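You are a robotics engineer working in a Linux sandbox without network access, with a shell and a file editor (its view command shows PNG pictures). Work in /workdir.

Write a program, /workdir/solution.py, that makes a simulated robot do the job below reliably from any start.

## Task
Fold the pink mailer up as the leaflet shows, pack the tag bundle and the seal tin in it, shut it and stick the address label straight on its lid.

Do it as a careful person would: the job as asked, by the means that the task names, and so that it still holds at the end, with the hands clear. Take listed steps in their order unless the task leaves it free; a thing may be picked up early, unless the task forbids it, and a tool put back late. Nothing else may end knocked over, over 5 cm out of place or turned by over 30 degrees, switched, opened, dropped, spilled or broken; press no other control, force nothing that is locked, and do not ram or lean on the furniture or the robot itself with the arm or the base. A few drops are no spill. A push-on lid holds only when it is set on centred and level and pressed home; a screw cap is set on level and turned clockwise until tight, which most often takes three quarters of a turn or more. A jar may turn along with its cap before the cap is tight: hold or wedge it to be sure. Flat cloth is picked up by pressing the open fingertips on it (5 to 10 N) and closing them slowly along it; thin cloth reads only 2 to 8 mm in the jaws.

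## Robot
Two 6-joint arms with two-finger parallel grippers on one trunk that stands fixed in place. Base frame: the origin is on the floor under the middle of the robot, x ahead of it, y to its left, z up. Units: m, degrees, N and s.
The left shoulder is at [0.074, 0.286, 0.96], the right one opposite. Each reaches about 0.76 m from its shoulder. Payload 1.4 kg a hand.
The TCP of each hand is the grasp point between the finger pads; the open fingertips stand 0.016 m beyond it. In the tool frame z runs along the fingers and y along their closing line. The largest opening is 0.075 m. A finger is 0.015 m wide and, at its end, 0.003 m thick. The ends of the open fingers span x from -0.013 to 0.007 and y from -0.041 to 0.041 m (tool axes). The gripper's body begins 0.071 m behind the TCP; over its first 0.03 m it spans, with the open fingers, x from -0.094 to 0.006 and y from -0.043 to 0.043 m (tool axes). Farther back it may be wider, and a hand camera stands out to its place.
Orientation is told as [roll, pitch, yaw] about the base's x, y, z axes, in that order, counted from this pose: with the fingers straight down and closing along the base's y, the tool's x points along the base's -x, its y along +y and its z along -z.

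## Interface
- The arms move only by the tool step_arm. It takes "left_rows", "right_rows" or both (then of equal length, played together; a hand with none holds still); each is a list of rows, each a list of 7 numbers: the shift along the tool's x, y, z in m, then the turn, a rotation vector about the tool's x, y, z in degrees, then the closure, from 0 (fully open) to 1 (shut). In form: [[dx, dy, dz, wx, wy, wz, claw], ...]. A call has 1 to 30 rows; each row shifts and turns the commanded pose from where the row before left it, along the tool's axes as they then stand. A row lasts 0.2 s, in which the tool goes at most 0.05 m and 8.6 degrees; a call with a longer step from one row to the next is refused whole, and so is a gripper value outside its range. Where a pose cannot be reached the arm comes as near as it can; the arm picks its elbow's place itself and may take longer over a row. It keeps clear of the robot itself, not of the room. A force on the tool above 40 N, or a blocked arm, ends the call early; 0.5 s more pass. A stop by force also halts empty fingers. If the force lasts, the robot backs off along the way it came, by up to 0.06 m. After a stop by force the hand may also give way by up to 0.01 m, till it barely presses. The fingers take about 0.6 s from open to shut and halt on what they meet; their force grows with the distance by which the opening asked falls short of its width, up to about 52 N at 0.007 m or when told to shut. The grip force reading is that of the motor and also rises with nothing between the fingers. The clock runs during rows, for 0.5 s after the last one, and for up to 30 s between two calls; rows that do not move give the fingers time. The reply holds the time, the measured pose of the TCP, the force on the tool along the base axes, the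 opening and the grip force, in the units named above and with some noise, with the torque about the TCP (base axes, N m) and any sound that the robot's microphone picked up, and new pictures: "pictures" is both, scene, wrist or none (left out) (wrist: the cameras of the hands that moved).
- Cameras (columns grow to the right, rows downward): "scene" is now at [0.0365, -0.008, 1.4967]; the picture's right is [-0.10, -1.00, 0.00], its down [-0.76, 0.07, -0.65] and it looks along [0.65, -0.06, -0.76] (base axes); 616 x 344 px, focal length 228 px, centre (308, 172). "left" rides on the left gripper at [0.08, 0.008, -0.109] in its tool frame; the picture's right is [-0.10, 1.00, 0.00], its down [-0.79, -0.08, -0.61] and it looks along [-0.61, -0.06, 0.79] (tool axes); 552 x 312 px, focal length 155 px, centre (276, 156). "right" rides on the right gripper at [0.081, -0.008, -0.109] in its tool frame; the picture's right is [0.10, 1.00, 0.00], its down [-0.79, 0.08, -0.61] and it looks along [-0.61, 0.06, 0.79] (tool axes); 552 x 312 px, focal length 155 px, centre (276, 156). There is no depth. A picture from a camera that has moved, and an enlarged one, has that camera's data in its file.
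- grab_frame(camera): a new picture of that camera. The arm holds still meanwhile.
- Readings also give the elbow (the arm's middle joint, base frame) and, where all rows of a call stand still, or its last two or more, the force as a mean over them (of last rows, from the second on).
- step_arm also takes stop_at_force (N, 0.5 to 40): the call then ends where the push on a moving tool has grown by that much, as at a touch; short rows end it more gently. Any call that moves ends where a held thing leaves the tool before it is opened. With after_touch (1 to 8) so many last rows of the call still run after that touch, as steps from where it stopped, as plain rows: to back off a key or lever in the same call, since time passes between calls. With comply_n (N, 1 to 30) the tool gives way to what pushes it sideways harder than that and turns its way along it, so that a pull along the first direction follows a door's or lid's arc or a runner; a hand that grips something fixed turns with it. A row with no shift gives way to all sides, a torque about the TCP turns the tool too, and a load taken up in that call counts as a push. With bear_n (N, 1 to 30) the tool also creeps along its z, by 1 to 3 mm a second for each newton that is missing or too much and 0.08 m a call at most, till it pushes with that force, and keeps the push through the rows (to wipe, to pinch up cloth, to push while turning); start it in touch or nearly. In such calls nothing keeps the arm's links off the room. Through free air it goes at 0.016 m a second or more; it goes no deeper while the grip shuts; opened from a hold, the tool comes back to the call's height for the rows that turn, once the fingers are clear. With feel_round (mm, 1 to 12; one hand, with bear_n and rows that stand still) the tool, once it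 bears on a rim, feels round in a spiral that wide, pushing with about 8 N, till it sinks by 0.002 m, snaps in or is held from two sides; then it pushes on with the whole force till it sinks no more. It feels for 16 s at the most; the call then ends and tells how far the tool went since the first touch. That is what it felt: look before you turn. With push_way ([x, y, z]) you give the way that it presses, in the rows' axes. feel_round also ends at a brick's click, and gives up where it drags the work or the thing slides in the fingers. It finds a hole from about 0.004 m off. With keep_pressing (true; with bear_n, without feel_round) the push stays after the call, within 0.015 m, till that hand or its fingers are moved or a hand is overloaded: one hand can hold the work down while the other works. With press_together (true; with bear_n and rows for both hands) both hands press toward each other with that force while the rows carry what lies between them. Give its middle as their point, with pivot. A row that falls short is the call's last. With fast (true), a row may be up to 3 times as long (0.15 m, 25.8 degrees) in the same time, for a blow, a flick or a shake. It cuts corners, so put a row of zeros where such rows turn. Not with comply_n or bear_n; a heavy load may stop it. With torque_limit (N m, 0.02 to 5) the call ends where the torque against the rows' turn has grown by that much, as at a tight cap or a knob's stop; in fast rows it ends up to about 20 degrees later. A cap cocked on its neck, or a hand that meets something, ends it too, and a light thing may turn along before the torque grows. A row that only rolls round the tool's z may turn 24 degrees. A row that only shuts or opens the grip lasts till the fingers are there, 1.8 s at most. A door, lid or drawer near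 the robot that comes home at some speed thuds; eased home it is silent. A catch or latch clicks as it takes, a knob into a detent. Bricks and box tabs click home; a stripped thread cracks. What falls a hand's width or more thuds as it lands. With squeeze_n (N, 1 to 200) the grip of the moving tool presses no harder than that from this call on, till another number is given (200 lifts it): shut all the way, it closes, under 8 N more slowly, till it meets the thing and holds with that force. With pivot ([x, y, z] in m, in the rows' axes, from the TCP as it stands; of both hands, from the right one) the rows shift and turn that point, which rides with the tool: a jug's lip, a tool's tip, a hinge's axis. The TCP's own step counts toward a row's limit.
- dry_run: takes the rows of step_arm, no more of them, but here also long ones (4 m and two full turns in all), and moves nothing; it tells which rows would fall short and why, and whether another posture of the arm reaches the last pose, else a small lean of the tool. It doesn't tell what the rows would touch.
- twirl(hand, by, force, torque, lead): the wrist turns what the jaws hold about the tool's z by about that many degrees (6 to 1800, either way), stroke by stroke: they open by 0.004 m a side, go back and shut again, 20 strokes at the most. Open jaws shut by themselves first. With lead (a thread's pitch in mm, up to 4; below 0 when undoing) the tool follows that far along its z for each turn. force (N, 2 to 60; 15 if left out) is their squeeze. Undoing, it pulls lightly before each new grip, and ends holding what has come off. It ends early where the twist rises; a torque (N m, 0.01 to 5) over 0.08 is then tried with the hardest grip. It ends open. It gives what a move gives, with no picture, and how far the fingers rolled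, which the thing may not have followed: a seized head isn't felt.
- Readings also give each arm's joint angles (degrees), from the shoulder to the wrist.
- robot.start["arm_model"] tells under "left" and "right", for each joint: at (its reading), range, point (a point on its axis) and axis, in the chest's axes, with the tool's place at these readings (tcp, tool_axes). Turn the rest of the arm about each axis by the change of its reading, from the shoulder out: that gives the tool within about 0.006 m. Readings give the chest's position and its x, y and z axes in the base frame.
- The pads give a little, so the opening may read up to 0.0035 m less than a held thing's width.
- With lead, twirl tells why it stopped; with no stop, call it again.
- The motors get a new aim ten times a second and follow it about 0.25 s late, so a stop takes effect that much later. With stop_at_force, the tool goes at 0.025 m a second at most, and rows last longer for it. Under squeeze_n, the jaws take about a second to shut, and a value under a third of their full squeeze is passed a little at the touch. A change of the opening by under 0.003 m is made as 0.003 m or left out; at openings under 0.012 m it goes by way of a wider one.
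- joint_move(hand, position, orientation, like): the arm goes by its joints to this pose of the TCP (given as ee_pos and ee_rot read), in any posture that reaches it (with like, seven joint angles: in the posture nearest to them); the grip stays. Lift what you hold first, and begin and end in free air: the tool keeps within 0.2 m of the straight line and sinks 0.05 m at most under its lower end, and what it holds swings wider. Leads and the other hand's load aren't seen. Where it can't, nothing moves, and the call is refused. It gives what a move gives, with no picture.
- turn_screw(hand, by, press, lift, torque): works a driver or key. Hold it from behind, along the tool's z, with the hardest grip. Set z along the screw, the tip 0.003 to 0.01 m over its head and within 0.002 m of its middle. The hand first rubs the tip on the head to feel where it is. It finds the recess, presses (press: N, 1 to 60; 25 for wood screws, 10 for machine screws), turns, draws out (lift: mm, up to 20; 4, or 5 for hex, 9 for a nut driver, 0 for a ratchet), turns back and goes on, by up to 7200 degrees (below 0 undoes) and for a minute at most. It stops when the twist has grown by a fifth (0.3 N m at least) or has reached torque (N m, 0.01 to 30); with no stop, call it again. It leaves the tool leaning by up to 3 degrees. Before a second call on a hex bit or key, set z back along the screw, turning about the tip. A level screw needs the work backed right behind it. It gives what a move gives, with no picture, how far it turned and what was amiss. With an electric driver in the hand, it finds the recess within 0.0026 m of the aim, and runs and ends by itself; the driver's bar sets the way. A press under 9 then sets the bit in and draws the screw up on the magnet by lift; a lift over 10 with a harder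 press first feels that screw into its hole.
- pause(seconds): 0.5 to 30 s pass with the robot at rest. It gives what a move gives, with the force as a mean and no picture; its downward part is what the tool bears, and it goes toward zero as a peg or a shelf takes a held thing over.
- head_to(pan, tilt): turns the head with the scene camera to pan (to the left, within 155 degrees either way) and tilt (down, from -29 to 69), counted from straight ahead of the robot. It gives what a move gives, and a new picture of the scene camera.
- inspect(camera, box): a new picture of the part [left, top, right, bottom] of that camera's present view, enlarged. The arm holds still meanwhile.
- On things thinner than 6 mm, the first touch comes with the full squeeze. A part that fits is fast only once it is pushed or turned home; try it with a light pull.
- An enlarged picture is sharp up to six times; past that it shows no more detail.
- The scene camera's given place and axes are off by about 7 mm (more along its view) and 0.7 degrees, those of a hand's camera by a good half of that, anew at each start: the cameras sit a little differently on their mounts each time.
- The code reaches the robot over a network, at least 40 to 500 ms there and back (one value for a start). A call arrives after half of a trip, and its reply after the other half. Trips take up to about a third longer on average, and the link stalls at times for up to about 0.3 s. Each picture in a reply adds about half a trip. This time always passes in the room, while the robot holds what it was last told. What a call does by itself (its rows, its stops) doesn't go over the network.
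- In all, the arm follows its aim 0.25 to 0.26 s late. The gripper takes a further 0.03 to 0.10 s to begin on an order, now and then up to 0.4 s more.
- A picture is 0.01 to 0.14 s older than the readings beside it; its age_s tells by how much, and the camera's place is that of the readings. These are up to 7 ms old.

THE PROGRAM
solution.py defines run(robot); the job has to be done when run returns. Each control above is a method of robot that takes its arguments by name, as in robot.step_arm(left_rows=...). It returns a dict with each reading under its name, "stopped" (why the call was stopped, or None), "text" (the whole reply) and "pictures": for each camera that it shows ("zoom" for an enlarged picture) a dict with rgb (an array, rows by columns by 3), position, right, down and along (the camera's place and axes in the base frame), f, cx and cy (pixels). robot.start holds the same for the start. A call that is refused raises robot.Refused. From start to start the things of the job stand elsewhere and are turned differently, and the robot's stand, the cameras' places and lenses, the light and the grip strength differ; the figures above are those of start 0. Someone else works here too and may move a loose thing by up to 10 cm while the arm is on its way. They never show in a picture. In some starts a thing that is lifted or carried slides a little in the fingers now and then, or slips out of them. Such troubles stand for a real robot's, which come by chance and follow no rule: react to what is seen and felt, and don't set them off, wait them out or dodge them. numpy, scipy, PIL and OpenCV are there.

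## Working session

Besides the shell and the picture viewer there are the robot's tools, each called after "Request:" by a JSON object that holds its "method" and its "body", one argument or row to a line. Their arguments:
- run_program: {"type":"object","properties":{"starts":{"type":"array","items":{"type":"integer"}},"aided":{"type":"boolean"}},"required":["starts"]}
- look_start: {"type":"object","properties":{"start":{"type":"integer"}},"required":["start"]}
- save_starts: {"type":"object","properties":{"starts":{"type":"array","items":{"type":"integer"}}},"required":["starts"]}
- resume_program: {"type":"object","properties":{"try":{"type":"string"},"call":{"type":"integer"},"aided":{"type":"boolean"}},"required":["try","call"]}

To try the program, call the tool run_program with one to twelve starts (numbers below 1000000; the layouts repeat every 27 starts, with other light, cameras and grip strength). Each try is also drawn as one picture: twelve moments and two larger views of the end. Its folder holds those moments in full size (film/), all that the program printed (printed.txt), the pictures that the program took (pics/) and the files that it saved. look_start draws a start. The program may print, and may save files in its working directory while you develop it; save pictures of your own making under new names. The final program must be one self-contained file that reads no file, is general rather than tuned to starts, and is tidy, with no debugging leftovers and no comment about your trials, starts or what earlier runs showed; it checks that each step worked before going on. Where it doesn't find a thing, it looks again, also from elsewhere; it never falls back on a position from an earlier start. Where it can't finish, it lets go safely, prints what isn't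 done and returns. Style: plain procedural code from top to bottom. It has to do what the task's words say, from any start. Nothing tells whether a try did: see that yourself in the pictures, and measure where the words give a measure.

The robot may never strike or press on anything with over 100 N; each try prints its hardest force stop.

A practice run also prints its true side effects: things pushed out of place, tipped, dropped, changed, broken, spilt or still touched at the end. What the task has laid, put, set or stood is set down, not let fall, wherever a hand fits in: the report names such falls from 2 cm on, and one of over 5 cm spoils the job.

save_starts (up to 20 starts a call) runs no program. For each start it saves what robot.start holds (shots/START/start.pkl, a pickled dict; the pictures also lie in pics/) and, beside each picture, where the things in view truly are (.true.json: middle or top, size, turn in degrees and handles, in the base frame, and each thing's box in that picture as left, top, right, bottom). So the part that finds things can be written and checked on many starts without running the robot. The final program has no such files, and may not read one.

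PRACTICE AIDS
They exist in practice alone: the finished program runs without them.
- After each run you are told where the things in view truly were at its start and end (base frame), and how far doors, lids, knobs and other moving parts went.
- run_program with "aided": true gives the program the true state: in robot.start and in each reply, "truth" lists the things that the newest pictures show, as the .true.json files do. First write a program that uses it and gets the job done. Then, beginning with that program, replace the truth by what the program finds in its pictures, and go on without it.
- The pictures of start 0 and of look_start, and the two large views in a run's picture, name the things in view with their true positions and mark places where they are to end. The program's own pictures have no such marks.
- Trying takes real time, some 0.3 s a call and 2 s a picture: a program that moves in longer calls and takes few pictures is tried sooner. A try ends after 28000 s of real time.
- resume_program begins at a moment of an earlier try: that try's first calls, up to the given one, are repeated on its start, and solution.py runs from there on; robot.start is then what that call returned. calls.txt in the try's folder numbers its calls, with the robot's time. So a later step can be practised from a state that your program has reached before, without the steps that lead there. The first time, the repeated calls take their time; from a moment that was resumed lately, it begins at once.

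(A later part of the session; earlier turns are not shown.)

```bash
cd /workdir && cat src/e_plan.py src/f_cal.py src/g_room.py
```

```text
#= Keeping clear
# The hand in tool axes from the fingertip: a wedge of fingers, a block, and balls behind it.
FINGER=np.array([(x,3+0.3*d,-d) for d in (0,15,35,60,85) for x in (6,0.5-0.49*d,-5-0.98*d)])/1000
BODY=np.array([(x,y,-d) for x in (6,-27,-60,-94) for y in (-43,0,43) for d in (87,117)])/1000
BALLS=np.array([(-44,0,-130),(-44,0,-160),(85,0,-133),(50,0,-150),(15,0,-155),(-44,0,-182)])/1000
RADII=np.array([33,36,25,16,18]+[40]*8)/1000
WEDGE=np.array([(1,0,0,6),(-1,0,0.98,5),(0,1,0.3,3),(0,-1,0.3,3),(0,0,1,0),(0,0,-1,87)])/[1,1,1,1000]
CORNERS=np.array([(x,y,0) for x in (-5,6) for y in (-3,3)])/1000
NOTHING=np.zeros((0,4))
def carried(points,tip,R): return tip[...,None,:]+points@np.swapaxes(R,-1,-2)
def arm_balls(hand,tip,R):
    q=np.radians(joints(hand,tip,R)); upper,_,pitch=np.moveaxis(np.cumsum(q[...,1:4],-1),-1,0)[...,None]
    out=np.stack([np.cos(q[...,0]),np.sin(q[...,0]),0*q[...,0]],-1); near=carried(BALLS,tip,R); centre=near[...,-1,:]
    elbow=shoulder(hand)+out*(0.02+0.264*np.sin(upper))+Z*0.264*np.cos(upper); wrist=centre-0.074*(out*np.cos(pitch)-Z*np.sin(pitch))
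    motor=centre+0.045*(out*np.sin(pitch)+Z*np.cos(pitch))
    return thick(np.concatenate([near,motor[...,None,:],np.linspace(wrist,elbow,6,axis=-2)],-2),RADII)
def shape(hand,tip,R,claw):
    finger=FINGER+[0,0.0375*(1-claw),0]
    return np.concatenate([thick(carried(np.r_[finger,finger*[1,-1,1],BODY],tip,R)),arm_balls(hand,tip,R)],-2)
def gap(hand,tip,R,claw,things,fingers=True):
    """The distance from the hand and forearm, in one or many poses, to the nearest thing."""
    x,y,z=np.moveaxis((things[:,:3]-tip[...,None,:])@R*1000,-1,0); y=np.abs(y); beside=y-37.5*(1-claw)
    near=np.max([x-6,-94-x,y-43,z+87,-117-z],0)
    if fingers: near=np.minimum(near,np.max([x-6,(0.98*z-5-x)/1.4,-beside,(beside-3+0.3*z)/1.04,z,-z-87],0))
    balls=arm_balls(hand,tip,R); apart=cdist(balls[...,:3].reshape(-1,3),things[:,:3]).reshape(*balls.shape[:-1],-1)
    return (np.minimum(near/1000,(apart-RADII[:,None]).min(-2))-things[:,3]).min(-1,initial=1)
def headroom(hand,tip,R,claw):
    """The distance to the robot's own mounting plate, and of all but the fingertips to the desk."""
    balls=shape(hand,tip,R,claw); x,_,z,radius=np.moveaxis(balls,-1,0); at_tip=np.linalg.norm(balls[...,:3]-tip[...,None,:],axis=-1)<0.065
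    ahead,above=x-0.164,np.abs(z-0.825)-0.05; plate=np.hypot(np.maximum(ahead,0),np.maximum(above,0))+np.minimum(np.maximum(ahead,above),0)-radius
    return np.minimum((z-radius+at_tip).min(-1)-DESK+0.012*(tip[...,2]<DESK),plate.min(-1))
def thinned(things): return things[np.unique(np.round(things/0.012),axis=0,return_index=True)[1]]
def sweep(hand,stances):
    """The room that an arm takes up in these stances; the robot keeps widest of the wrist."""
    balls=np.concatenate([shape(hand,*s[:3]) for s in stances]); balls[:,3]+=np.where(balls[:,3]==RADII[-1],0.024,0.01)
    return balls
def around(hand):
    """The other hand and the things on the desk."""
    other=OTHER[hand]
    return np.r_[sweep(other,[(*S[other]['goal'],S[other]['claw'])]),S['room']]
def shortfall(value,wish): return np.maximum(0,1-value/wish)**2*10
def trouble(hand,tip,R,claw,things,wish=0.02):
    """What a stance costs: nothing if it is well within reach and clear of all."""
    return shortfall(reachable(hand,tip,R),12)+3*shortfall(headroom(hand,tip,R,claw),0.02)+shortfall(gap(hand,tip,R,claw,things),wish)
def worst(hand,stances,things,wish=0.02):
    tips,axes,claws=map(np.array,zip(*[s[:3] for s in stances]))
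    return max(trouble(hand,tips[claws==c],axes[claws==c],c,things,wish).max() for c in set(claws))
def cheapest(options): return min(options,key=lambda option:option[0],default=(np.inf,None))
def affordable(option,what,limit=25):
    log(what,'cost %.1f'%option[0])
    if option[0]>limit: raise RuntimeError('found no room to '+what)
    return option[1]
def leanings(tilts,rolls):
    """Tool axes that lean from straight down by these angles, to all sides and rolled all round."""
    sides=[(tilt,side) for tilt in tilts for side in np.linspace(0,360,max(1,round(tilt*0.45)),endpoint=False)]
    return np.array([rotation(tilt*turn(Z,side)[:,0])@turn(Z,roll)@DOWN for tilt,side in sides for roll in np.arange(rolls)*360/rolls])
STANCES=leanings((0,13,26,39,52,65,75),18)
def route(hand,tip,R,claw,margin):
    """Stances that lead by the joints, clear of the mailer and all else, to this one."""
    things=np.r_[card(S['box']),around(hand)]; first,last=joints(hand,*S[hand]['goal']),joints(hand,tip,R); chance=np.random.default_rng(0)
    def room(q):
        pose=tip_pose(hand,q)
        return min(gap(hand,*pose,claw,things),headroom(hand,*pose,claw),pose[0][2]-DESK)
    def free(a,b,least):
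        steps=np.linspace(a,b,int(np.abs((b-a)*[1,1,1,0.5,0.4,0.25]).max()/2.5)+3)[1:-1]
        return all(room(q)>least for q in chance.permutation(steps))
    least=min(margin,room(first),room(last))
    if free(first,last,least-0.004): return [(tip,R,claw)]
    for k in range(500):
        scatter=0.6+k/200; shares=([0.5],[0.1,0.9])[k%2]
        stops=[np.clip(first+share*(last-first)+scatter*chance.normal([0,-8,-8,10,0,0],[12,10,12,15,12,10]),LOW+3,HIGH-3) for share in shares]; way=[first,*stops,last]
        if all(room(q)>least and reachable(hand,*tip_pose(hand,q))>2 for q in stops) and all(free(a,b,least-0.004-k*2e-5) for a,b in zip(way,way[1:])):
            return [(*tip_pose(hand,q),claw) for q in stops]+[(tip,R,claw)]
    raise RuntimeError('found no free way for the %s hand'%hand)
def go(hand,way,**options): move({hand:way},**options)
def travel(hand,stance,margin=0.025): go(hand,route(hand,*stance[:3],margin),by_joints=True)
def drawn_back(stance,distance): return stance[0]-distance*stance[1][:,2],*stance[1:3]
def lifted_by(stance,height,claw=None): return stance[0]+height*Z,stance[1],claw or stance[2]
def back_off(hand,distance=0.045):
    stance=(*S[hand]['goal'],None); go(hand,[stance,drawn_back(stance,distance)])
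def parked(hand): return np.array([0.27,0.48*SIDE[hand],1.0]),turn(Z,25*SIDE[hand])@turn(Y,-10)@DOWN,1
def park(*hands):
    for hand in hands or HANDS:
        if np.linalg.norm(S[hand]['goal'][0]-parked(hand)[0])>0.001: travel(hand,parked(hand))
#= Finding the arms' flaws
def hand_camera(view,flaws):
    """The camera of a view, placed as the flawed arm truly holds it."""
    hand,cam=view['hand'],view['cam']; tip,R=view['reading']; true_tip,true_R=tip_pose(hand,true_joints(hand,joints(hand,tip,R),flaws,view['sense']))
    return dict(cam,p=true_tip+true_R@((cam['p']-tip)@R+flaws[10:13]),R=true_R@rotation(flaws[13:])@R.T@cam['R'])
def flaws_from(views,box):
    """Both arms' flaws and the blank's true place, from the hand cameras' views of the blank."""
    centre=spot(box,'base',0,50); usual=np.r_[USUAL_FLAWS,USUAL_FLAWS,0,0,0]; spread=np.r_[FLAW_SPREAD,FLAW_SPREAD,0.008,0.008,0.8]; x=np.zeros(len(usual))
    def parts(x):
        values=usual+x*spread
        return dict(left=values[:16],right=values[16:32]),np.r_[values[32:34],0,0,0,values[34]]
    def errors(x,seen):
        flaws,drift=parts(x); found=[x]
        for view,cam,doubt in seen:
            cam,expected=shifted(cam,drift,centre),hand_camera(view,flaws[view['hand']]); R=cam['R']@expected['R'].T
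            found.append(np.r_[cam['p']+R@(centre-expected['p'])-centre,rotation_vector(R)]/doubt)
        return np.concatenate(found)
    for reaches in ((20,12,12,8,4,3),(8,5,3,3)):
        flaws,drift=parts(x); seen=[]
        for view in views:
            cam=shifted(hand_camera(view,flaws[view['hand']]),-drift,centre)
            if not x.any(): cam=dict(cam,p=cam['p']+box['p']-best_places(box,cam,0.05,[0])[0]['p'])
            change,quality=fit(lambda change:(box,shifted(cam,change,centre)),np.zeros(6),[0.015]*3+[4]*3,reaches)
            if quality['agreeing']>50: seen.append((view,shifted(cam,change,centre),np.hypot(quality['doubt']/2,[0.0012]*3+[0.3]*3)))
        x=least_squares(errors,x,args=(seen,),loss='cauchy',f_scale=3,max_nfev=12).x
    flaws,drift=parts(x); sound=np.abs(errors(x,seen)[len(x):]).reshape(-1,6).max(1)<5
    counts=[sum(ok for ok,(view,*_) in zip(sound,seen) if view['hand']==hand) for hand in HANDS]
    return flaws,dict(box,p=centre+turn(Z,drift[5])@(box['p']-centre)+drift[:3],R=turn(Z,drift[5])@box['R']),min(counts)
def viewpoints(hand,centre,count,slant=25):
    """Stances of widely differing joint angles from which the hand's camera looks down on a place."""
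    chance=np.random.default_rng(0); things=thinned(np.r_[around(hand),raised(card(S['box']))])
    for steep,far in ((0.72,0.32),(0.6,0.38),(0.45,0.46)):
        axes=STANCES[chance.integers(len(STANCES),size=6000)]; sight=axes@turn(Y,-slant)[:,2]
        tips=centre-sight*chance.uniform(0.22,far,(len(axes),1))-axes@[0.08,0,-0.125]+chance.normal(0,0.03,sight.shape)
        fine=(sight[:,2]<-steep)&(tips[:,2]>DESK+0.07)&(reachable(hand,tips,axes)>10); tips,axes=tips[fine],axes[fine]
        if fine.any(): fine=(headroom(hand,tips,axes,0)>0.05)&(gap(hand,tips,axes,0,things)>0.05); tips,axes=tips[fine],axes[fine]
        if len(tips)>=3*count: break
    if len(tips)<count: raise RuntimeError('the %s hand cannot look from there'%hand)
    rays=centre-tips-axes@[0.08,0,-0.125]; q=joints(hand,tips,axes)*[2,1.5,1,1,1,0.6]; chosen=[np.argmin(rays[:,2]/np.linalg.norm(rays,axis=1)+np.abs(q[:,5])/1000)]
    while len(chosen)<count: chosen.append(cdist(q,q[chosen]).min(1).argmax())
    return [(tips[k],axes[k],0) for k in chosen]
def hand_view(hand):
    """A picture of a hand's camera, with the readings that go with it."""
    wait(0.5); picture=S['robot'].grab_frame(camera=hand)['pictures'][hand]
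    return dict(hand=hand,reading=reading(hand),sense=S[hand]['sense'],cam=prepared(camera(picture)))
def seen_by(hand): return hand_camera(hand_view(hand),S[hand]['flaws'])
def rest_head(box):
    """Find how the head camera truly sits, given where the blank truly lies."""
    S['head flaw']=(np.zeros(6),Z); cam=snapshot(*middle_of(box,S['head'])); centre=spot(box,'base',0,50)
    near=best_places(box,cam,0.06,[0])[0]; first=np.r_[box['p']-near['p'],0,0,0]
    change,quality=fit(lambda change:(box,shifted(cam,change,centre)),first,[0.03]*3+[2]*3,(12,12,8,5,3,3))
    S['head flaw']=(change,centre); log('head',change*[1e3,1e3,1e3,1,1,1],quality)
    return quality['share']>0.6
#= Finding the things on the desk
BOARD_TOP=DESK+0.009
FEEDER_TOP=BOARD_TOP+0.075
def rectangle(left,right,near,far): return np.array([(left,near),(right,near),(right,far),(left,far)])/1000
def disc(radius): return np.array([turn(Z,a)[:2,0] for a in range(0,360,15)])*radius/1000
def grid(centre,half,cell,z):
    steps=np.arange(-round(half/cell),round(half/cell)+1)*cell
    return np.dstack(np.broadcast_arrays(centre[0]+steps[:,None],centre[1]+steps,z))
def overhead(cam,image,points):
    """What an image of this camera shows at a grid of points."""
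    uv=project(cam,points).astype('f4'); fine=np.linalg.norm(uv[len(uv)//2,1+len(uv)//2]-uv[len(uv)//2,len(uv)//2])
    return cv2.remap(blur(image.astype('f4'),max(0.3,fine/2.5)),uv,None,cv2.INTER_LINEAR)
def stencil(outline,hole,yaw,cell,size):
    """A kernel that averages over an outline, without its hole."""
    mask=np.zeros((2*size+1,2*size+1),'u1')
    for corners,value in ((outline,255),(hole,0)):
        if corners is not None: cv2.fillPoly(mask,[np.round(((corners@turn(Z,yaw)[:2,:2].T/cell*(1-0.5*cell/np.abs(corners).max())+size)[:,::-1])*16).astype('i4')],value,cv2.LINE_AA,4)
    return (mask/mask.sum()).astype('f4')
def colours(cam):
    """Maps of the white, pale, dark and teal parts of a picture, whatever the light."""
    red,blue,light=tints(cam['rgb']); wood=cam['wood']>0.5
    warmth,usual=(np.percentile((red-blue)[wood],70),np.median(light[wood])) if wood.mean()>0.03 else (0.38,115)
    white=ramp(warmth-red+blue,0.2,0.34)*ramp(light/usual,0.8,1.25)*(1-cam['pink'])
    pale=ramp(-red-blue,-0.14,-0.09)*ramp(red,-0.06,0)*(1-cam['wood'])*ramp(light/usual,0.4,0.7)
    return dict(white=white,pale=pale,dark=ramp(-light/usual,-0.85,-0.6),teal=ramp(-red,0.02,0.14)*ramp(-blue,-0.16,-0.08))
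# Each thing's symmetry, and its looks from above as (colour, weight, outline, hole).
LOOKS={'label':(360,[('white',1,rectangle(-30,30,-42.5,42.5),None),('white',-0.6,rectangle(-38,38,-50,50),rectangle(-30,30,-42.5,42.5)),('dark',0.7,rectangle(-58,58,-16,98),rectangle(-32,32,-44,44))]),
'tag bundle':(180,[('white',1.3,rectangle(-38,38,-21,21),None),('white',-1.3,rectangle(-46,46,-29,29),rectangle(-38,38,-21,21))]),
'seal tin':(1,[('teal',2.2,disc(21),None),('teal',-2.2,disc(32),disc(23))])}
LOOKS['stuck label']=(180,[(colour,1.3*np.sign(weight),*area) for colour,weight,*area in LOOKS['label'][1][:2]])
LOOKS['packed tag bundle']=(180,[('pale',*layer[1:]) for layer in LOOKS['tag bundle'][1]])
def search(name,cam,centre,half,cell,yaws):
    layers=LOOKS[name][1]; size=int(max(np.linalg.norm(layer[2],axis=1).max() for layer in layers)/cell)+2; points=grid(centre,half+size*cell,cell,centre[2])
    maps=colours(cam); views={colour:overhead(cam,maps[colour],points) for colour,*_ in layers}; points=points[size:-size,size:-size]; options=[]
    for yaw in yaws:
        score=sum(weight*cv2.matchTemplate(views[colour],stencil(outline,hole,yaw,cell,size),cv2.TM_CCORR) for colour,weight,outline,hole in layers)
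        score=blur(score,0.002/cell); options.append((-score.max(),dict(p=points.reshape(-1,3)[score.argmax()],R=turn(Z,yaw),score=score.max())))
    return cheapest(options)[1]
def locate(name,cam,centre,half):
    """The place near centre that looks most like this thing, with a score near 1 if it is there."""
    symmetry=LOOKS[name][0]; rough=search(name,cam,centre,half,0.003,range(0,symmetry,10))
    return search(name,cam,rough['p'],0.008,0.001,heading(rough['R'])+np.arange(-9,10,1.5)*(symmetry>1) if symmetry>1 else [0])
def placed(thing,points): return thing['p']+points@thing['R'].T
def block(xs,ys,zs): return np.array([(x,y,z) for x in xs for y in ys for z in zs],float)/1000
def place_feeder(label):
    """Note the feeder, which stands under the label's inner end, and the label's sticky free end."""
    sides=np.linspace(-60,60,9); points=block(sides,sides+41,(0,-20,-40,-60)); shell=(np.abs(points[:,:2]-[0,0.041]).max(1)>0.059)|(points[:,2]==0)
    end=np.r_[block(range(-36,37,12),[-26],[0]),block(range(-30,31,10),[-42],[0])]
    S['label']=label; S['feeder']=thick(placed(label,points[shell]),0.002); S['room']=np.r_[S['fixed'],S['feeder'],thick(placed(label,end),0.003)]
def front_edge(cam):
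    """The desk's front edge, as its inward normal and that normal's product with its points."""
    light=tints(cam['rgb'])[2]; top=cam['wood']*ramp(light/np.median(light[cam['wood']>0.5]),0.55,0.75)
    points=grid((0.45,0),0.45,0.002,DESK)[50:250,50::3]; wood,pink=overhead(cam,top,points),overhead(cam,cam['pink'],points); found=[]
    for j in range(wood.shape[1]):
        i=np.argmax(np.convolve(wood[:,j],np.ones(15)/15,'valid')>0.8)
        if i>10 and pink[i-10:i+5,j].mean()<0.2 and wood[i-10:i-4,j].max()<0.3: found.append(points[i+8,j]-X*0.002*(wood[i-6:i+9,j].sum()-0.5))
    if len(found)<12: raise RuntimeError('found no edge of the desk')
    found=np.array(found); pairs=np.random.default_rng(0).integers(len(found),size=(200,2))
    normals=[unit(np.cross(found[max(pair)]-found[min(pair)],Z)) for pair in pairs if pair[0]!=pair[1]]; starts=[found[a] for a,b in pairs if a!=b]
    on_line=max((np.abs((found-start)@normal)<0.003 for normal,start in zip(normals,starts)),key=np.sum)
    slope,at=np.polyfit(found[on_line,1],found[on_line,0],1); normal=unit([1,-slope,0])
    # A dark moulding carries the top on beyond the veneer.
    return normal,normal[0]*at-0.057
def inside_edge(points): return points@S['edge'][0]-S['edge'][1]
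def on_board(points,margin=0.):
    local=(points-S['label']['p'])@S['label']['R']
    return (np.abs(local[...,0])<0.087-margin)&(np.abs(local[...,1]+0.045)<0.162-margin)
def map_desk(cam):
    """Note how much room each place on the desk has, and where things stand in the hands' way."""
    points=grid((0.4,0),0.7,0.005,DESK); label=S['label']
    bare=(overhead(cam,cam['wood'],points)>0.4)|(overhead(cam,cv2.dilate(silhouette(frames(S['box']),cam),np.ones((7,7))),points)>0.1)|(inside_edge(points)<0.2)
    clutter=cv2.morphologyEx((~bare).astype('u1'),cv2.MORPH_OPEN,np.ones((4,4)))>0
    # The board's things hide the desk behind them, but nothing stands there.
    shade=np.zeros(cam['pink'].shape,'u1'); corners=placed(label,np.r_[block((-90,90),(-210,120),(-84,-55)),block((-65,65),(-45,105),[0])])
    cv2.fillConvexPoly(shade,cv2.convexHull(project(cam,corners).astype('i4')),1); clutter&=overhead(cam,cv2.dilate(shade,np.ones((5,5))),points)<0.1
    S['space']=distance_transform_edt(~(clutter|on_board(points)))*0.005
    rim=points[(np.abs(distance_transform_edt(clutter)-3)<0.5)&(np.abs(points[...,1])<0.62)&(points[...,0]<0.82)]; rim=rim[np.unique(np.round(rim/0.035),axis=0,return_index=True)[1]]
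    S['fixed']=np.concatenate([thick(rim+Z*z+X*0.2*z,0.02) for z in (0.02,0.07,0.12,0.17,0.22)])
    place_feeder(label)
def space(places):
    """The distance to the nearest thing on the desk, from places given as x + iy."""
    return sample(S['space'],np.stack([places.imag+0.7,places.real+0.3],-1)/0.005)
def snapshot(centre=None,half=0.):
    """A picture of the head camera: all of it, or enlarged to what lies within half of centre."""
    if centre is None: picture=S['robot'].grab_frame(camera='scene')['pictures']['scene']
    else: picture=enlarged(centre,half)
    cam=shifted(camera(picture),*S['head flaw'])
    return prepared(dict(cam,robot=robot_in(cam)))
def robot_in(cam):
    """A generous mask of where the arms and their mounting plate show in a picture."""
    mask=np.zeros(cam['rgb'].shape[:2],'u1'); cv2.fillConvexPoly(mask,project(cam,block((60,160),(-450,450),[865])[[0,1,3,2]]).astype('i4'),1)
    for hand in HANDS:
        balls=shape(hand,*where(hand),S[hand]['claw']); sizes=cam['f']*(balls[:,3]*1.4+0.016)/np.maximum((balls[:,:3]-cam['p'])@cam['R'][:,2],0.1)
        for (u,v),size in zip(np.clip(project(cam,balls[:,:3]),-9999,9999),sizes): cv2.circle(mask,(int(u),int(v)),int(size),1,-1)
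    return mask
def enlarged(centre,half):
    cam=S['head']; height,width=cam['rgb'].shape[:2]; tall=np.clip(cam['f']*half/((centre-cam['p'])@cam['R'][:,2]),height/12,height/2); size=np.array([tall*width/height,tall])
    middle=np.clip(project(cam,centre),size,[width,height]-size)
    return S['robot'].inspect(camera='scene',box=[int(v) for v in (*(middle-size),*(middle+size))])['pictures']['zoom']
def middle_of(box,cam):
    """Where to point the head camera, and how widely, to see all of the mailer."""
    points=card(box)[:,:3]; uv=project(cam,points); low,high=uv.min(0),uv.max(0); depth=(box['p']-cam['p'])@cam['R'][:,2]
    return cam['p']+depth*cam['R']@[*((low+high)/2-cam['centre'])/cam['f'],1],max((high-low)*[0.56,1])/2*depth/cam['f']+0.045
def find_mailer(box,cam):
    """Where on the desk a mailer in this state lies, from a wide picture."""
    points=grid((0.42,0.05),0.5,0.005,DESK); pink=cv2.morphologyEx((overhead(cam,cam['pink'],points)>0.5).astype('u1'),cv2.MORPH_OPEN,np.ones((5,5)))
    count,patches,sizes,_=cv2.connectedComponentsWithStats(pink)
    if count<2: raise RuntimeError('cannot see the mailer')
    centre=points[patches==1+sizes[1:,cv2.CC_STAT_AREA].argmax()].mean(0); box=dict(box,p=box['p']*Z+centre*[1,1,0])
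    options=[refined(state,cam,[0.03,0.03,8,0.01]+[0.01]*len(CREASES),(6,4,3))[0] for state in best_places(box,cam,0.16,range(0,360,5))[:6]]
    return max(options,key=lambda state:likeness(state,cam))
```

```bash
cd /workdir && cat src/j_pack.py src/k_shut.py src/l_label.py src/m_run.py; cat dev/s.sh dev/f.sh
```

```text
#= Packing
# Each of the goods: its width and length, the height of what is seen of it, and its x in the mailer.
GOODS={'tag bundle':(0.042,0.076,0.009,-33),'seal tin':(0.05,0.05,0.017,31)}
def is_inside(point): return (np.abs((point-S['box']['p'])@S['box']['R'])[:2]<[0.075,0.05]).all()
def ground(point):
    """The height of the board, the mailer's base or the desk at a place."""
    return BOARD_TOP if on_board(point) else DESK+CARD*is_inside(point)
def sight(name,cam,centre,half):
    """Find one of the goods in a picture, from which the label is blacked out."""
    rgb=np.array(cam['rgb']); corners=placed(S['label'],block((-33,33),(-45,45),[0])); looks='packed '+name if is_inside(centre) and 'tag' in name else name
    if ((corners-cam['p'])@cam['R'][:,2]).min()>0.03: cv2.fillConvexPoly(rgb,cv2.convexHull(project(cam,corners).astype('i4')),0)
    for reach in (half,0.02):
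        thing=locate(looks,dict(cam,rgb=rgb),np.r_[centre[:2],ground(centre)+GOODS[name][2]],reach); centre=thing['p']
    log_sight(name,cam,thing)
    return dict(thing,p=np.r_[centre[:2],ground(centre)])
def note_label(cam,half):
    label=locate('label',cam,S['label']['p'],half); log_sight('address label',cam,label)
    if label['score']>1: place_feeder(label)
    return label['score']>1
def overlook(wanted):
    """Look down on the board from the right hand, until the wanted thing has been seen."""
    note_label(snapshot(S['label']['p'],0.16),0.11); board=placed(S['label'],np.array([0,-0.06,-0.05]))
    for stance in viewpoints('right',board,3,14):
        travel('right',stance,0.04); cam=seen_by('right'); seen={'label':note_label(cam,0.03)}
        for name in GOODS:
            if name in S['packed']: continue
            thing=sight(name,cam,board,0.2); seen[name]=thing['score']>0.6
            if seen[name]: S['goods'][name]=thing
        if seen['label'] and seen[wanted]: return True
def seek(name):
    if overlook(name): return
    park(); thing=S['goods'][name]=sight(name,snapshot(),np.array([0.48,-0.1,DESK]),0.3)
    if thing['score']<0.6: raise RuntimeError('cannot find the '+name)
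def goods_balls(name,thing):
    outline=np.pad(LOOKS[name][1][0][2],((0,0),(0,1)))
    return thinned(thick(placed(thing,np.linspace(outline,np.roll(outline,1,0),7).reshape(-1,3))+0.012*Z,0.003))
def besides(name): return np.concatenate([goods_balls(*good) for good in S['goods'].items() if good[0]!=name]+[raised(card(S['box'])),S['room']])
def graspings(hand,name,thing,claw,shift):
    """Stances that take a thing by its width, this far along its length, and what they cost."""
    oblong=LOOKS[name][0]>1; yaws=[a+b for a in (0,180) for b in range(-16,17,8)] if oblong else range(0,360,15)
    choices=np.array([(yaw,slope,lean) for yaw in yaws for slope in (-10,-5,0,5,10) for lean in np.arange(-52.5,53,7.5)])
    axes=thing['R']@Rotation.from_euler('ZXY',choices,degrees=True).as_matrix()@DOWN; along=thing['R'][:,0]*np.sign(np.cos(np.radians(choices[:,:1])))
    tips=thing['p']+shift*along+0.003*axes[:,:,2]*[1,1,0]+(0.0015-(fingertips(claw)@axes[:,2].T).min(0))[:,None]*Z
    cost=(choices[:,1]/6)**2+(choices[:,2]/60)**2+oblong*(wrapped(choices[:,0],180)/15)**2+shortfall(-axes[:,2]@unit([-0.5,0,0.87]),0.7)
    fine=reachable(hand,tips,axes)>1; tips,axes,cost=tips[fine],axes[fine],cost[fine]; things=thinned(besides(name)); things=things[np.linalg.norm(things[:,:3]-thing['p'],axis=1)<0.35]
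    if fine.any(): cost+=np.max([trouble(hand,tips+up*Z,axes,claw,things,0.013) for up in (0,0.03,0.08)],0)
    return tips,axes,cost
def plan_packing(name,places):
    """For the thing at each of these places: the hand and stances that pack it, nearly level."""
    width,length,_,x=GOODS[name]; box=S['box']; options=[[] for _ in places]; claw=closure(width+0.016); goal=dict(p=spot(box,'base',x,-2,0.75),R=box['R']@turn(Z,90))
    for hand,shift in [(hand,shift) for hand in HANDS for shift in ((-0.016,0,0.016) if length>width else (0,))]:
        ends=graspings(hand,name,goal,closure(width+0.007),shift)
        for thing,found in zip(places,options):
            picks=graspings(hand,name,thing,claw,shift); slant=cdist(picks[1][:,2],ends[1][:,2]); cost=2*picks[2][:,None]+ends[2]+(slant*length/0.01)**2+abs(shift)*60
            if not cost.size: continue
            i,j=np.unravel_index(cost.argmin(),cost.shape); placing=ends[0][j]+slant[i,j]*(length/2+abs(shift))*Z,ends[1][j]
            found.append((cost[i,j],(hand,(picks[0][i],picks[1][i],claw),grip_at(box,'base',placing))))
    return [cheapest(found) for found in options]
def plan_slide(name):
    """The hand and stances that drag the thing by its top to where it is easier to take."""
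    thing=S['goods'][name]; things=thinned(besides(name)); low=things[things[:,2]<BOARD_TOP+0.03]; places=[]; options=[]; label=S['label']; x,y,_=(thing['p']-label['p'])@label['R']
    for across,along in [(side*across,along) for side in (-1,1) for across,along in ((0.06,0),(0.06,-0.03),(0.135,0),(0.135,0.05),(0.135,0.1))]:
        end=placed(label,np.array([across,y+along,0])); end[2]=ground(end); corner=placed(label,np.array([across,min(y,y+along),0]))*[1,1,0]+thing['p']*Z
        path=np.r_[np.linspace(thing['p'],corner,4),np.linspace(corner,end,3)[1:]]; swept=np.concatenate([goods_balls(name,dict(thing,p=p)) for p in path[1:]])
        if cdist(swept[:,:3],low[:,:3]).min()>0.018 and inside_edge(end)>0.07: places.append(dict(thing,p=end,path=path))
    axes=STANCES[STANCES[:,2,2]<-0.55]; lowest=(CORNERS@axes[:,2].T).min(0)[:,None]*Z
    for place,(later,_) in zip(places,plan_packing(name,places)):
        for hand in HANDS:
            tips=place['path'][:,None]+0.017*Z-lowest; fine=(reachable(hand,tips,axes)>1).all(0)
            if not fine.any(): continue
            cost=np.max([trouble(hand,row[fine],axes[fine],1,things,0.016) for row in (*tips,tips[0]+0.04*Z)],0)+1+axes[fine,2,2]; k=cost.argmin()
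            options.append((2*cost[k]+later+30*np.linalg.norm(place['p']-thing['p']),(hand,[(tip,axes[fine][k],1) for tip in tips[:,fine][:,k]])))
    return cheapest(options)
def hover_over(hand,name,stance):
    """Bring the hand over a thing; how far that lies from where it was taken to be, if near."""
    park(OTHER[hand]); travel(hand,lifted_by(stance,0.055)); settle(hand,2); cam=seen_by(hand)
    before=S['goods'][name]; thing=sight(name,cam,before['p'],0.12); off=thing['p']-before['p']
    if thing['score']<0.5: raise RuntimeError('lost sight of the '+name)
    S['goods'][name]=thing
    if np.linalg.norm(off)<0.015 and abs(wrapped(heading(thing['R'])-heading(before['R']),180))<10: return off
def slide(name,hand,way):
    park(OTHER[hand]); hold(hand,way[0],4,0.012); follow(hand,[(*stance,-4*Z) for stance in way[1:]+way[-1:]*3],4); log_lag(hand,'slide'); log_peek()
    go(hand,[lifted_by(way[-1],height) for height in (0.005,0.06)])
def check_load(hand,name):
    log('load',name,opening(hand))
    if opening(hand)<0.004: S[hand]['load']=None
    if not -0.012<opening(hand)-GOODS[name][0]<0.008: raise RuntimeError('the %s is not in the jaws'%name)
def pack(name):
    seek(name)
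    for _ in range(5):
        plan=plan_packing(name,[S['goods'][name]])[0]; other=plan_slide(name) if plan[0]>13 else (np.inf,None); log('direct %.1f slide %.1f'%(plan[0],other[0]))
        if other[0]+3<plan[0]: slide(name,*affordable(other,'slide the '+name,60)); seek(name); continue
        hand,(tip,R,claw),placing=affordable(plan,'pack the '+name,40); off=hover_over(hand,name,(tip,R,claw))
        if off is not None: break
    else: raise RuntimeError('the %s could not be lined up'%name)
    picking=(tip+R[:,1]*(off@R[:,1])*[1,1,0],R,claw); ajar=closure(GOODS[name][0]+0.007)
    go(hand,lifted_by(picking,0.025)); settle(hand); go(hand,picking,step=0.008,hold=1); log_lag(hand,'pick')
    S[hand]['load']=picking; go(hand,(None,None,1),hold=8,squeeze_n=25); check_load(hand,name); log_peek()
    go(hand,lifted_by(picking,0.08,1),step=0.015); check_load(hand,name); look()
    placing=gripping(S['box'],placing); travel(hand,lifted_by(placing,0.09),0.05); go(hand,lifted_by(placing,0.07)); settle(hand,2); check_load(hand,name)
    go(hand,[placing,(*placing,-2*Z)],step=0.01,hold=1); log_lag(hand,'place'); go(hand,(None,None,ajar),hold=3); S[hand]['load']=None
    go(hand,lifted_by(placing,0.08,ajar),step=0.015,squeeze_n=200)
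def is_packed(name):
    box=S['box']; thing=sight(name,snapshot(box['p'],0.12),box['p'],0.06)
    if thing['score']>0.55 and is_inside(thing['p']): S['goods'][name]=thing; S['packed'].add(name)
    return name in S['packed']
def pack_up():
    for name in GOODS: step(name[:3],insist,'pack the '+name,lambda:is_packed(name),at_home,pack,name)
#= Shutting the lid
def fold_wing(hand):
    box=S['box']; s=-SIDE[hand]; name=hand+' wing'; other=OTHER[hand]; spots=[(name,s*114,158),(name,s*111,152)]; top=143+8*(box[name]>60)
    things=np.r_[taken_by(hand,plan_fold(hand,box,name,spots,top)[1]),raised(card(box,branch('lid')))]
    grip=affordable(cheapest([plan_grip(other,[-s*20,-s*35],[box],things,(0,15,25,35)),plan_side_grip(other,[box],things)]),'hold the mailer')
    plan=affordable(plan_fold(hand,box,name,spots,top,sweep(other,[gripping(box,grip)])),'fold the '+name)
    grip_wall(other,grip); carry(other,[box],14); enter(hand,plan); bend(hand,plan); S['box'][name]=92; park(hand); release(other)
def across(box,lean):
    """Tool axes that close across the lid's creases, leaning toward the front by this angle."""
    return box['R']@turn(X,lean)@turn(Z,180)@DOWN
def on_edge(box,lid,tuck,depth,lean,side):
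    """The flank of a finger against the tuck flap's free edge, depth mm from the fingertip."""
    R=across(box,lean)
    return spot(dict(box,lid=lid,tuck=tuck),'tuck',0,277.3)+R@[2,side*(3+0.3*depth),depth]/1000,R,1
def on_tuck(box,lid,tuck,lean,force):
    """The fingertips pushing on the tuck flap's outer face."""
    state=dict(box,lid=lid,tuck=tuck); R=across(box,lean); normal=frames(state)['tuck'][0][:,2]
    return spot(state,'tuck',0,258)-normal*((normal@R@CORNERS.T).max()+CARD/2),R,1,force*normal
def lowering(box):
    """The left hand's way that takes the lid down from where it stands."""
    way=[on_edge(box,lid,box['tuck'],depth,45,-1) for lid,depth in ((0,15),(10,25),(20,32),(40,40),(55,35)) if lid>box['lid']-10]
    return way+[on_tuck(box,65,box['tuck'],35,0),on_tuck(box,78,0,30,1),on_tuck(box,92,0,30,1)]
def crease_lid():
    """Push the lid down, hold it there, and bend the tuck flap over the front wall."""
    box=S['box']; way=lowering(box); hover('left',way[0],0.02); go('left',way,step=0.008,hold=2); log_lag('left','lid'); log_peek()
    if lag('left')[2]<-0.02: go('left',[stance[:3] for stance in way[::-1]]); raise RuntimeError('the lid met something')
    box.update(lid=92,tuck=0); hold('right',(spot(box,'base',0,15,60),across(box,-25),1),12)
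    go('left',[on_tuck(box,92,tuck,30,4) for tuck in (5,25,45,65,88)],step=0.008,hold=2); lean_in('left'); wait(5); log_peek()
    go('left',[on_tuck(box,92,tuck,30,0) for tuck in (65,45,25)]); back_off('left',0.09); back_off('right',0.08); box.update(lid=55,tuck=31)
def stop_behind():
    """Set the right hand down behind the back wall, so that the mailer cannot slide or tip."""
    box=S['box']; R=across(box,-17); near,far=(spot(box,'base',0,y,1) for y in (55,70))
    hover('right',(far,R,1)); go('right',[(far,R,1),(near,R,1)]+[(near,R,1,-force*Z) for force in (3,6,10)],step=0.005)
def curling(box):
    stations=((60,50,-20),(58,75,-10),(52,105,10),(45,135,28)); first=on_edge(box,box['lid'],box['tuck'],15,np.interp(box['tuck'],[31,75],[-25,-10]),1)
    return [first]+[(*on_edge(box,lid,tuck,15,lean,1),box['R']@[0,3,-0.6]) for lid,tuck,lean in stations if tuck>box['tuck']+10]
def curl_tuck():
    """Push the tuck flap's edge toward the lid's hinge, until its crease is well set."""
    box=S['box']; way=curling(box); tip,R,_=way[0]; ahead=box['R'][:,1]
    travel('left',(tip-0.018*ahead+0.01*Z,R,1)); go('left',(tip-0.006*ahead,R,1)); settle('left'); stop_behind()
    go('left',way[1:],step=0.008,hold=2); log_lag('left','curl'); log_peek(); wait(5)
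    go('left',[on_edge(box,55,tuck,15,15,1) for tuck in (100,65,50)]); back_off('left'); back_off('right',0.08); box.update(lid=55,tuck=70)
def tuck_point(lid,tuck,along): return 56*direction(0)+[0,58.5]+109.6*direction(lid+90)+along*direction(lid+tuck+90)+direction(lid+tuck)
def astride(box,lid,lower,push,before=32):
    """Open jaws with one fingertip on the lid, so far before its end, and the other at this (y, z) in mm."""
    upper=[56,58.5]+(109.6-before)*direction(lid+90)+direction(lid); span=upper-lower
    return spot(box,'base',0,*(upper+lower)/2),across(box,np.degrees(np.arctan2(span[1],span[0]))),closure(np.linalg.norm(span)/1000),box['R']@[0,*push]
def tucking(box):
    """The jaws close on the lid's end to keep the tuck flap bent, take it down and press it home."""
    stations=((box['lid']-3,box['tuck'],36,18,(0,0)),(48,95,40,24,(1.5,0)),(47,121,40,35,(2.5,0)),(54,121,40,36,(2.5,-0.5)),(62,118,37,36,(2,-1)),(70,107,28,32,(1.5,-1)))
    way=[astride(box,lid,tuck_point(lid,tuck,along),push,before) for lid,tuck,along,before,push in stations]
    return way+[astride(box,lid,np.array([-70,z]),(0,-force)) for lid,z,force in ((74,63,1),(82,48,2),(90,38,4),(90,38,10))]
def tuck_in():
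    box=S['box']; way=tucking(box); travel('left',drawn_back(way[0],0.04)); go('left',way[0]); settle('left'); stop_behind()
    for stance in way[1:]: go('left',stance,step=0.006,hold=1); log_lag('left','tuck'); log_peek()
    back_off('left',0.07); back_off('right',0.08); S['maybe']=[dict(box)]; box.update(lid=90,tuck=89)
def shut_lid():
    if S['box']['tuck']<58: curl_tuck(); park(); look('lid','tuck')
    tuck_in()
def shut_up():
    for hand in HANDS: step('w'+hand,insist,'fold the %s wing'%hand,bent(hand+' wing',84),at_home,fold_wing,hand,moved=[hand+' wing','lid'])
    step('turn',bring_to,station(0.39,0.13,176),0.02,8)
    step('lid',insist,'crease the lid',bent('tuck',18),crease_lid,moved=['lid','tuck'])
    step('curl',insist,'tuck the lid in',bent('lid',83),shut_lid,moved=['lid','tuck'])
#= The label
# Pinches of the label's free end: the side they come from, their lean in the label's plane, their roll.
PINCHES=np.array([(side,lean,roll) for side in (-90,-65,-40,-20,0,20,40,65,90) for lean in range(-30,31,10) for roll in (1,-1) if abs(side)==90 or not lean])
def pinch_poses(label,tilt):
    """Fingertips and tool axes of all pinches, with the fingers this far from straight down."""
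    side,lean,roll=PINCHES.T; places=np.c_[np.interp(side,[-90,-40,40,90],[-19,-13,13,19]),np.interp(abs(side),[0,40,90],[-32,-33,-36])-abs(lean)/7,0*side]/1000
    axes=Rotation.from_euler('ZXY',np.c_[side,0*side+tilt,lean],degrees=True).as_matrix()@DOWN
    return placed(label,places),label['R']@axes*np.c_[roll,roll,abs(roll)][:,None]
def pinch_costs(hand,tips,axes,claw,things):
    ends=(tips,tips-0.04*axes[:,:,2],tips+0.08*Z)
    return np.max([trouble(hand,end,axes,claw,things,0.006)+shortfall(gap(hand,end,axes,claw,things,False),0.02) for end in ends],0)
def takings(hand):
    """For each pinch, what it costs to take the label off the feeder, and the stance."""
    things=np.r_[S['fixed'],S['feeder'],thick(placed(S['label'],block(range(-48,49,6),[-24],[-4])),0.001)]; options=[]
    for tilt in (75,65,55,45):
        tips,axes=pinch_poses(S['label'],tilt); costs=pinch_costs(hand,tips,axes,0.55,things)+((75-tilt)/15)**2+abs(PINCHES[:,1])/15+abs(PINCHES[:,0])/90
        options.append([(cost,(tip,R,0.55)) for cost,tip,R in zip(costs,tips,axes)])
    return [cheapest(column) for column in zip(*options)]
def label_place(box,yaw=0): return dict(p=spot(box,'base',20,0,58),R=box['R']@turn(Z,yaw))
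def layings(hand,box):
    """For each pinch, what it costs to lay the label on the lid, the stance, and the label's place."""
    finger=FINGER[:12]; things=thinned(S['room']); options=[]
    for yaw,tilt in [(yaw,tilt) for yaw in (0,180) for tilt in (72,64,56,48)]:
        place=label_place(box,yaw); tips,axes=pinch_poses(place,tilt); height=0.001-(np.r_[finger,finger*[1,-1,1]]@axes[:,2].T).min(0); tips=tips+height[:,None]*Z
        costs=pinch_costs(hand,tips,axes,1,things)+((72-tilt)/12)**2+(height/0.005)**2
        options.append([(cost,((tip,R,1),place)) for cost,tip,R in zip(costs,tips,axes)])
    return [cheapest(column) for column in zip(*options)]
def plan_label(box,taken):
    return cheapest([(a[0]+b[0],(hand,k,a[1])) for hand in HANDS for k,(a,b) in enumerate(zip(taken[hand],layings(hand,box)))])
def present_lid(taken):
    """Push the shut mailer round, if the hand that can take the label cannot lay it where it stands."""
    box=S['box']; now=plan_label(box,taken)[0]; options=[]
    for x,swing in [(x,swing) for x in (0.39,0.44) for swing in range(-60,61,20)] if now>6 else ():
        state=station(x,0.11,heading(box['R'])+swing); options.append((plan_label(state,taken)[0]+abs(swing)/25+15*np.linalg.norm(state['p']-box['p']),state))
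    cost,state=cheapest(options); log('label here %.1f there %.1f'%(now,cost),state and (state['p'],heading(state['R'])))
    if cost+2<now:
        goal=planar(state['p']),planar(state['R'][:,0]),(0.02,0.02,0.12)
        insist('turn the lid toward the label',lambda:off_goal(goal)[0]<1.2 or plan_label(S['box'],taken)[0]<cost,nudge,goal,tries=8)
def take_label(hand,stance):
    """Pinch the label's free end and peel it off the feeder."""
    before=S['label']; front=drawn_back(stance,0.04); travel(hand,lifted_by(front,0.06)); settle(hand)
    seen=locate('label',seen_by(hand),before['p'],0.04); log_sight('address label',seen_by(hand),seen)
    if seen['score']<0.7 or np.linalg.norm(seen['p']-before['p'])>0.02: raise RuntimeError('the label was not where it had been seen')
    go(hand,[front,drawn_back(stance,0.025)]); settle(hand,2); go(hand,stance,step=0.005); log_lag(hand,'pinch'); go(hand,(None,None,1),hold=4); log('opening',opening(hand))
    log_picture(snapshot(before['p'],0.09),'pinch')
    if opening(hand)>0.0015: raise RuntimeError('the jaws caught the feeder')
    S[hand]['load']=stance; go(hand,[lifted_by(stance,height,1) for height in (0.03,0.1)],step=0.006)
def laying(stance,place):
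    """The way down on which the label's drooping far end, once it touches, stays where it belongs."""
    tip,R,_=stance; far=(placed(place,0.04*Y)-tip)*[1,1,0]; length=np.linalg.norm(far); droop=length*min(0.8,abs(R[2,2])+0.1)
    return [(tip+height*Z+far*(1-np.sqrt(1-(min(height,droop)/length)**2)),R,1) for height in (0.09,droop+0.015,*np.linspace(droop,0,5))]
def lay_label(hand,pinch):
    """Lay the label on the lid; the other hand pins it down while the fingers draw off its glue."""
    other=OTHER[hand]; look(); stance,place=affordable(layings(hand,S['box'])[pinch],'lay the label',40); way=laying(stance,place); tip,R,_=stance
    points=placed(place,block([0],(10,20,0),[0])); pinning=affordable(plan_press(other,points,np.r_[sweep(hand,[stance,drawn_back(stance,0.04)]),S['room']]),'pin the label down',40)
    travel(hand,way[0],0.08); go(hand,way[1]); settle(hand,2)
    if locate('label',snapshot(S['label']['p'],0.13),S['label']['p'],0.02)['score']>1: S[hand]['load']=None; raise RuntimeError('the label stayed on the feeder')
    log_label('held'); go(hand,way[2:],step=0.005,hold=1); log_lag(hand,'lay'); log_label('laid'); S[hand]['load']=None
    hold(other,pinning,10,0.015); go(hand,(tip+0.002*Z,R,0.88),hold=3)
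    go(hand,[(tip-back*R[:,2]+up*Z,R,0.88) for back,up in ((0.024,0.008),(0.035,0.06))],step=0.005); park(hand); go(other,[pinning,lifted_by(pinning,0.04)])
def stick_label():
    if not overlook('label'): raise RuntimeError('the label was not on the feeder')
    park(); taken={hand:takings(hand) for hand in HANDS}; present_lid(taken)
    hand,pinch,stance=affordable(plan_label(S['box'],taken),'take the label',40); log('pinch',hand,PINCHES[pinch],stance[1][:,2]); take_label(hand,stance); lay_label(hand,pinch)
def label_on_lid():
    place=label_place(S['box']); cam=snapshot(place['p'],0.12); label=locate('stuck label',cam,place['p'],0.04); log_sight('address label',cam,label)
    return label if label['score']>0.6 else None
def press_label():
    """Press the label on all over, from its middle outward."""
    label=label_on_lid(); points=sorted(placed(label,block((-20,0,20),(-33,-11,11,33),[0])),key=lambda point:np.linalg.norm(point-label['p']))
    hand,(tip,R,_)=affordable(cheapest([(cost,(hand,stance)) for hand in HANDS for cost,stance in [plan_press(hand,[label['p']],S['room'],(0,18))]]),'press the label on')
    stances=[(point+tip-label['p'],R,1) for point in points]; hover(hand,stances[0],0.015)
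    go(hand,[stage for stance in stances for stage in (lifted_by(stance,0.012),stance,(*stance,-8*Z),(*stance,-8*Z),(*stance,-8*Z),stance,lifted_by(stance,0.012))],step=0.012); back_off(hand); park()
def label_up():
    step('label',insist,'stick the label on',label_on_lid,stick_label); step('press',press_label); look('lid'); label=label_on_lid()
    if not label or S['box']['lid']<83: raise RuntimeError('the mailer did not stay shut and labelled')
    askew=abs(wrapped(heading(label['R'])-heading(S['box']['R']),180)); log('askew',askew); log_label('end')
    if askew>6: print('The label is %.0f degrees askew.'%askew)
#= The job
def run(robot):
    stages=[('fold the mailer up',fold_up),('pack it',pack_up),('shut it',shut_up),('stick the label on',label_up)]; begin(robot)
    while stages:
        try: stages[0][1](); stages.pop(0)
        except Exception as snag:
            print('Giving up: %s. Not done: %s.'%(snag,', '.join(what for what,_ in stages))); let_go(); return
    print('The mailer is folded, packed, shut and labelled.')
#!/bin/bash
# usage: s.sh RUNGLOB... : short summary of each run
for g in "$@"; do for d in /workdir/runs/$g*/; do echo "=== $(basename $d) $(grep -c '' $d/calls.txt) calls"; python3 - $d <<'P'
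import sys,re
L=open(sys.argv[1]+'log.txt').read().split('\n'); out=[]; tag=None; n=0
for l in L:
    m=re.match(r'\[(\d+)\] (.*)',l)
    if not m: continue
    t=m[2].strip()
    if t.startswith('####'): out.append(' %s@%s:'%(t.split()[1],m[1]))
    elif t.startswith('=='): out.append('n' if 'slide' in t or 'toward' in t else '*')
    elif re.match('SNAG|STOP|FINISHED|FAILED|HALT|askew|LABEL end|stopped: stopped.*(force|blocked)',t): out.append(' <%s %s>'%(m[1],t[:70]))
    elif t.startswith('poor'): out.append('p')
    elif t.startswith('!!'): out.append('!')
    elif ' cost ' in t and float(t.split()[-1])>12: out.append('{%s}'%t.replace('the ','').replace(' cost',''))
print(re.sub('!+','!',''.join(out))); print(L[-3] if 'FAILED' in '\n'.join(L[-14:]) else '')
P
done; done
#!/bin/bash
# usage: f.sh RUN START from to
cut -c1-${C:-130} /workdir/runs/$1_start$2/log.txt | grep -v '^  \+[~^F]\|sight\|held thing' | awk -F'[][]' -v a=$3 -v b=$4 '$2>=a && $2<=b' | grep -v 'push the mailer\|== slide\|nudge' | sed 's/^\[\([0-9]*\)\] */\1 /'
```

```bash
cd /workdir; dev/s.sh 090 | cut -c1-800
```

```text
=== 090_start1 868 calls
 ready@0:nnn back@182:*nn half@241:* front@258:* over@278:* bright@296:*{prop back wall 13.4} bleft@314:* fright@334:* fleft@353:* sleft@372:*{hold mailer 24.0}p <408 stopped: stopped in row 4 (left hand): the force on the tool passed it> <408 STOP []> <408 SNAG the arms were stopped: stopped in row 4 (left hand): the force on>*{hold mailer 22.9}p*{hold mailer 20.5}pp sright@506:*{hold mailer 15.4}p tag@558:**ppp sea@602:*{pack seal tin 13.0}pp wleft@634:*p wright@654:*p turn@673:*p*p lid@697:*p curl@721:*pp*p*p*p <867 FAILED             ^^^^^^^^^^^^^^^^^^^^^^^^^^^^^^^^^^^^^>
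RuntimeError: could not tuck the lid in
=== 090_start10 551 calls
 ready@0: back@76:*nn{tilt blank 17.4}! half@139:* front@155:* over@175:*{bend back wall over 13.1}! bright@193:*{prop back wall 17.0} bleft@211:*{prop back wall 12.9} fright@230:* fleft@248:* sleft@266:*{hold mailer 24.3} <302 stopped: stopped in row 2 (left hand): the force on the tool passed it> <302 STOP []> <302 SNAG the arms were stopped: stopped in row 2 (left hand): the force on>*{hold mailer 20.8}*{hold mailer 20.2} sright@396:*{hold mailer 20.7} tag@448:* sea@492:*pp**{move mailer 707.7} <526 SNAG found no room to move the mailer>*{move mailer 714.3} <527 SNAG found no room to move the mailer>*{move mailer 706.5} <528 SNAG found no room to move the mailer>p*{move mailer 707.0} <530 SNAG found no room to move the mailer> <531 SNAG could not move the mailer into place>**{move maile
RuntimeError: could not pack the seal tin
=== 090_start2 466 calls
 ready@0: back@75:*nnn half@147:* front@163:* over@182:* bright@200:*{prop back wall 13.9} bleft@219:* fright@239:* fleft@257:* sleft@277:*{hold mailer 22.2}*{hold mailer 21.3}*{hold mailer 21.4}*{hold mailer 22.6} <465 FAILED         ^^^^^^^^^^^^^^^^^^^^^^^^^^^^^^^^^^^^^>
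RuntimeError: could not close the left side
=== 090_start3 401 calls
 ready@0: back@75:*nn half@134:* front@149:* over@168:* bright@183:*{prop back wall 14.7} bleft@200:* fright@220:* fleft@238:* sleft@258:*{hold mailer 21.9}*{hold mailer 20.8}*{hold mailer 18.9} <374 SNAG the side slipped off the finger>*{hold mailer 18.9} <395 SNAG the side slipped off the finger> <400 FAILED         ^^^^^^^^^^^^^^^^^^^^^^^^^^^^^^^^^^^^^>
RuntimeError: could not close the left side
=== 090_start5 573 calls
 ready@0:n back@221:*n half@268:* front@283:* over@302:* bright@318:* bleft@336:* fright@356:* fleft@374:* sleft@394:*{hold mailer 19.5} <432 stopped: stopped in row 10 (left hand): the force on the tool passed i> <432 STOP []> <432 SNAG the arms were stopped: stopped in row 10 (left hand): the force o>*{hold mailer 18.6}*{hold mailer 19.8}*{hold mailer 20.6} <572 FAILED         ^^^^^^^^^^^^^^^^^^^^^^^^^^^^^^^^^^^^^>
RuntimeError: could not close the left side
=== 090_start6 551 calls
 ready@0:n back@156:*nn half@215:* front@234:* over@253:* bright@270:** bleft@300:* fright@319:* fleft@338:*{hold front wall 17.6} sleft@358:*{hold mailer 20.3}p*{hold mailer 18.6}*{hold mailer 18.8}*{hold mailer 19.4}p <550 FAILED         ^^^^^^^^^^^^^^^^^^^^^^^^^^^^^^^^^^^^^>
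RuntimeError: could not close the left side
=== 090_start7 543 calls
 ready@0:n back@158:*n half@203:* front@219:* over@238:*p**! bright@285:* bleft@301:* fright@320:* fleft@338:* sleft@357:*{hold mailer 19.7}p <392 stopped: stopped in row 7 (left hand): the force on the tool passed it> <392 STOP []> <392 SNAG the arms were stopped: stopped in row 7 (left hand): the force on>*{hold mailer 19.8}p*{hold mailer 18.5}*{hold mailer 18.7} <542 FAILED         ^^^^^^^^^^^^^^^^^^^^^^^^^^^^^^^^^^^^^>
RuntimeError: could not close the left side
=== 090_start8 577 calls
 ready@0: back@76:*nn half@134:* front@151:* over@170:*p**{bend back wall over 15.7}p**{bend back wall over 14.4}p**{move mailer 13.1} bright@272:* bleft@290:* fright@310:* fleft@329:* sleft@349:*{hold mailer 20.9} sright@400:*{hold mailer 13.9} tag@447:* <482 SNAG the tag bundle is not in the jaws>* sea@517:* wleft@544:** wright@572:*{hold mailer 26.8} <572 SNAG found no room to hold the mailer>*{hold mailer 26.7} <573 SNAG found no room to hold the mailer>*{hold mailer 26.7} <574 SNAG found no room to hold the mailer>*{hold mailer 26.7} <575 SNAG found no room to hold the mailer> <576 FAILED         ^^^^^^^^^^^^^^^^^^^^^^^^^^^^^^^^^^^^^>
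RuntimeError: could not fold the right wing
```

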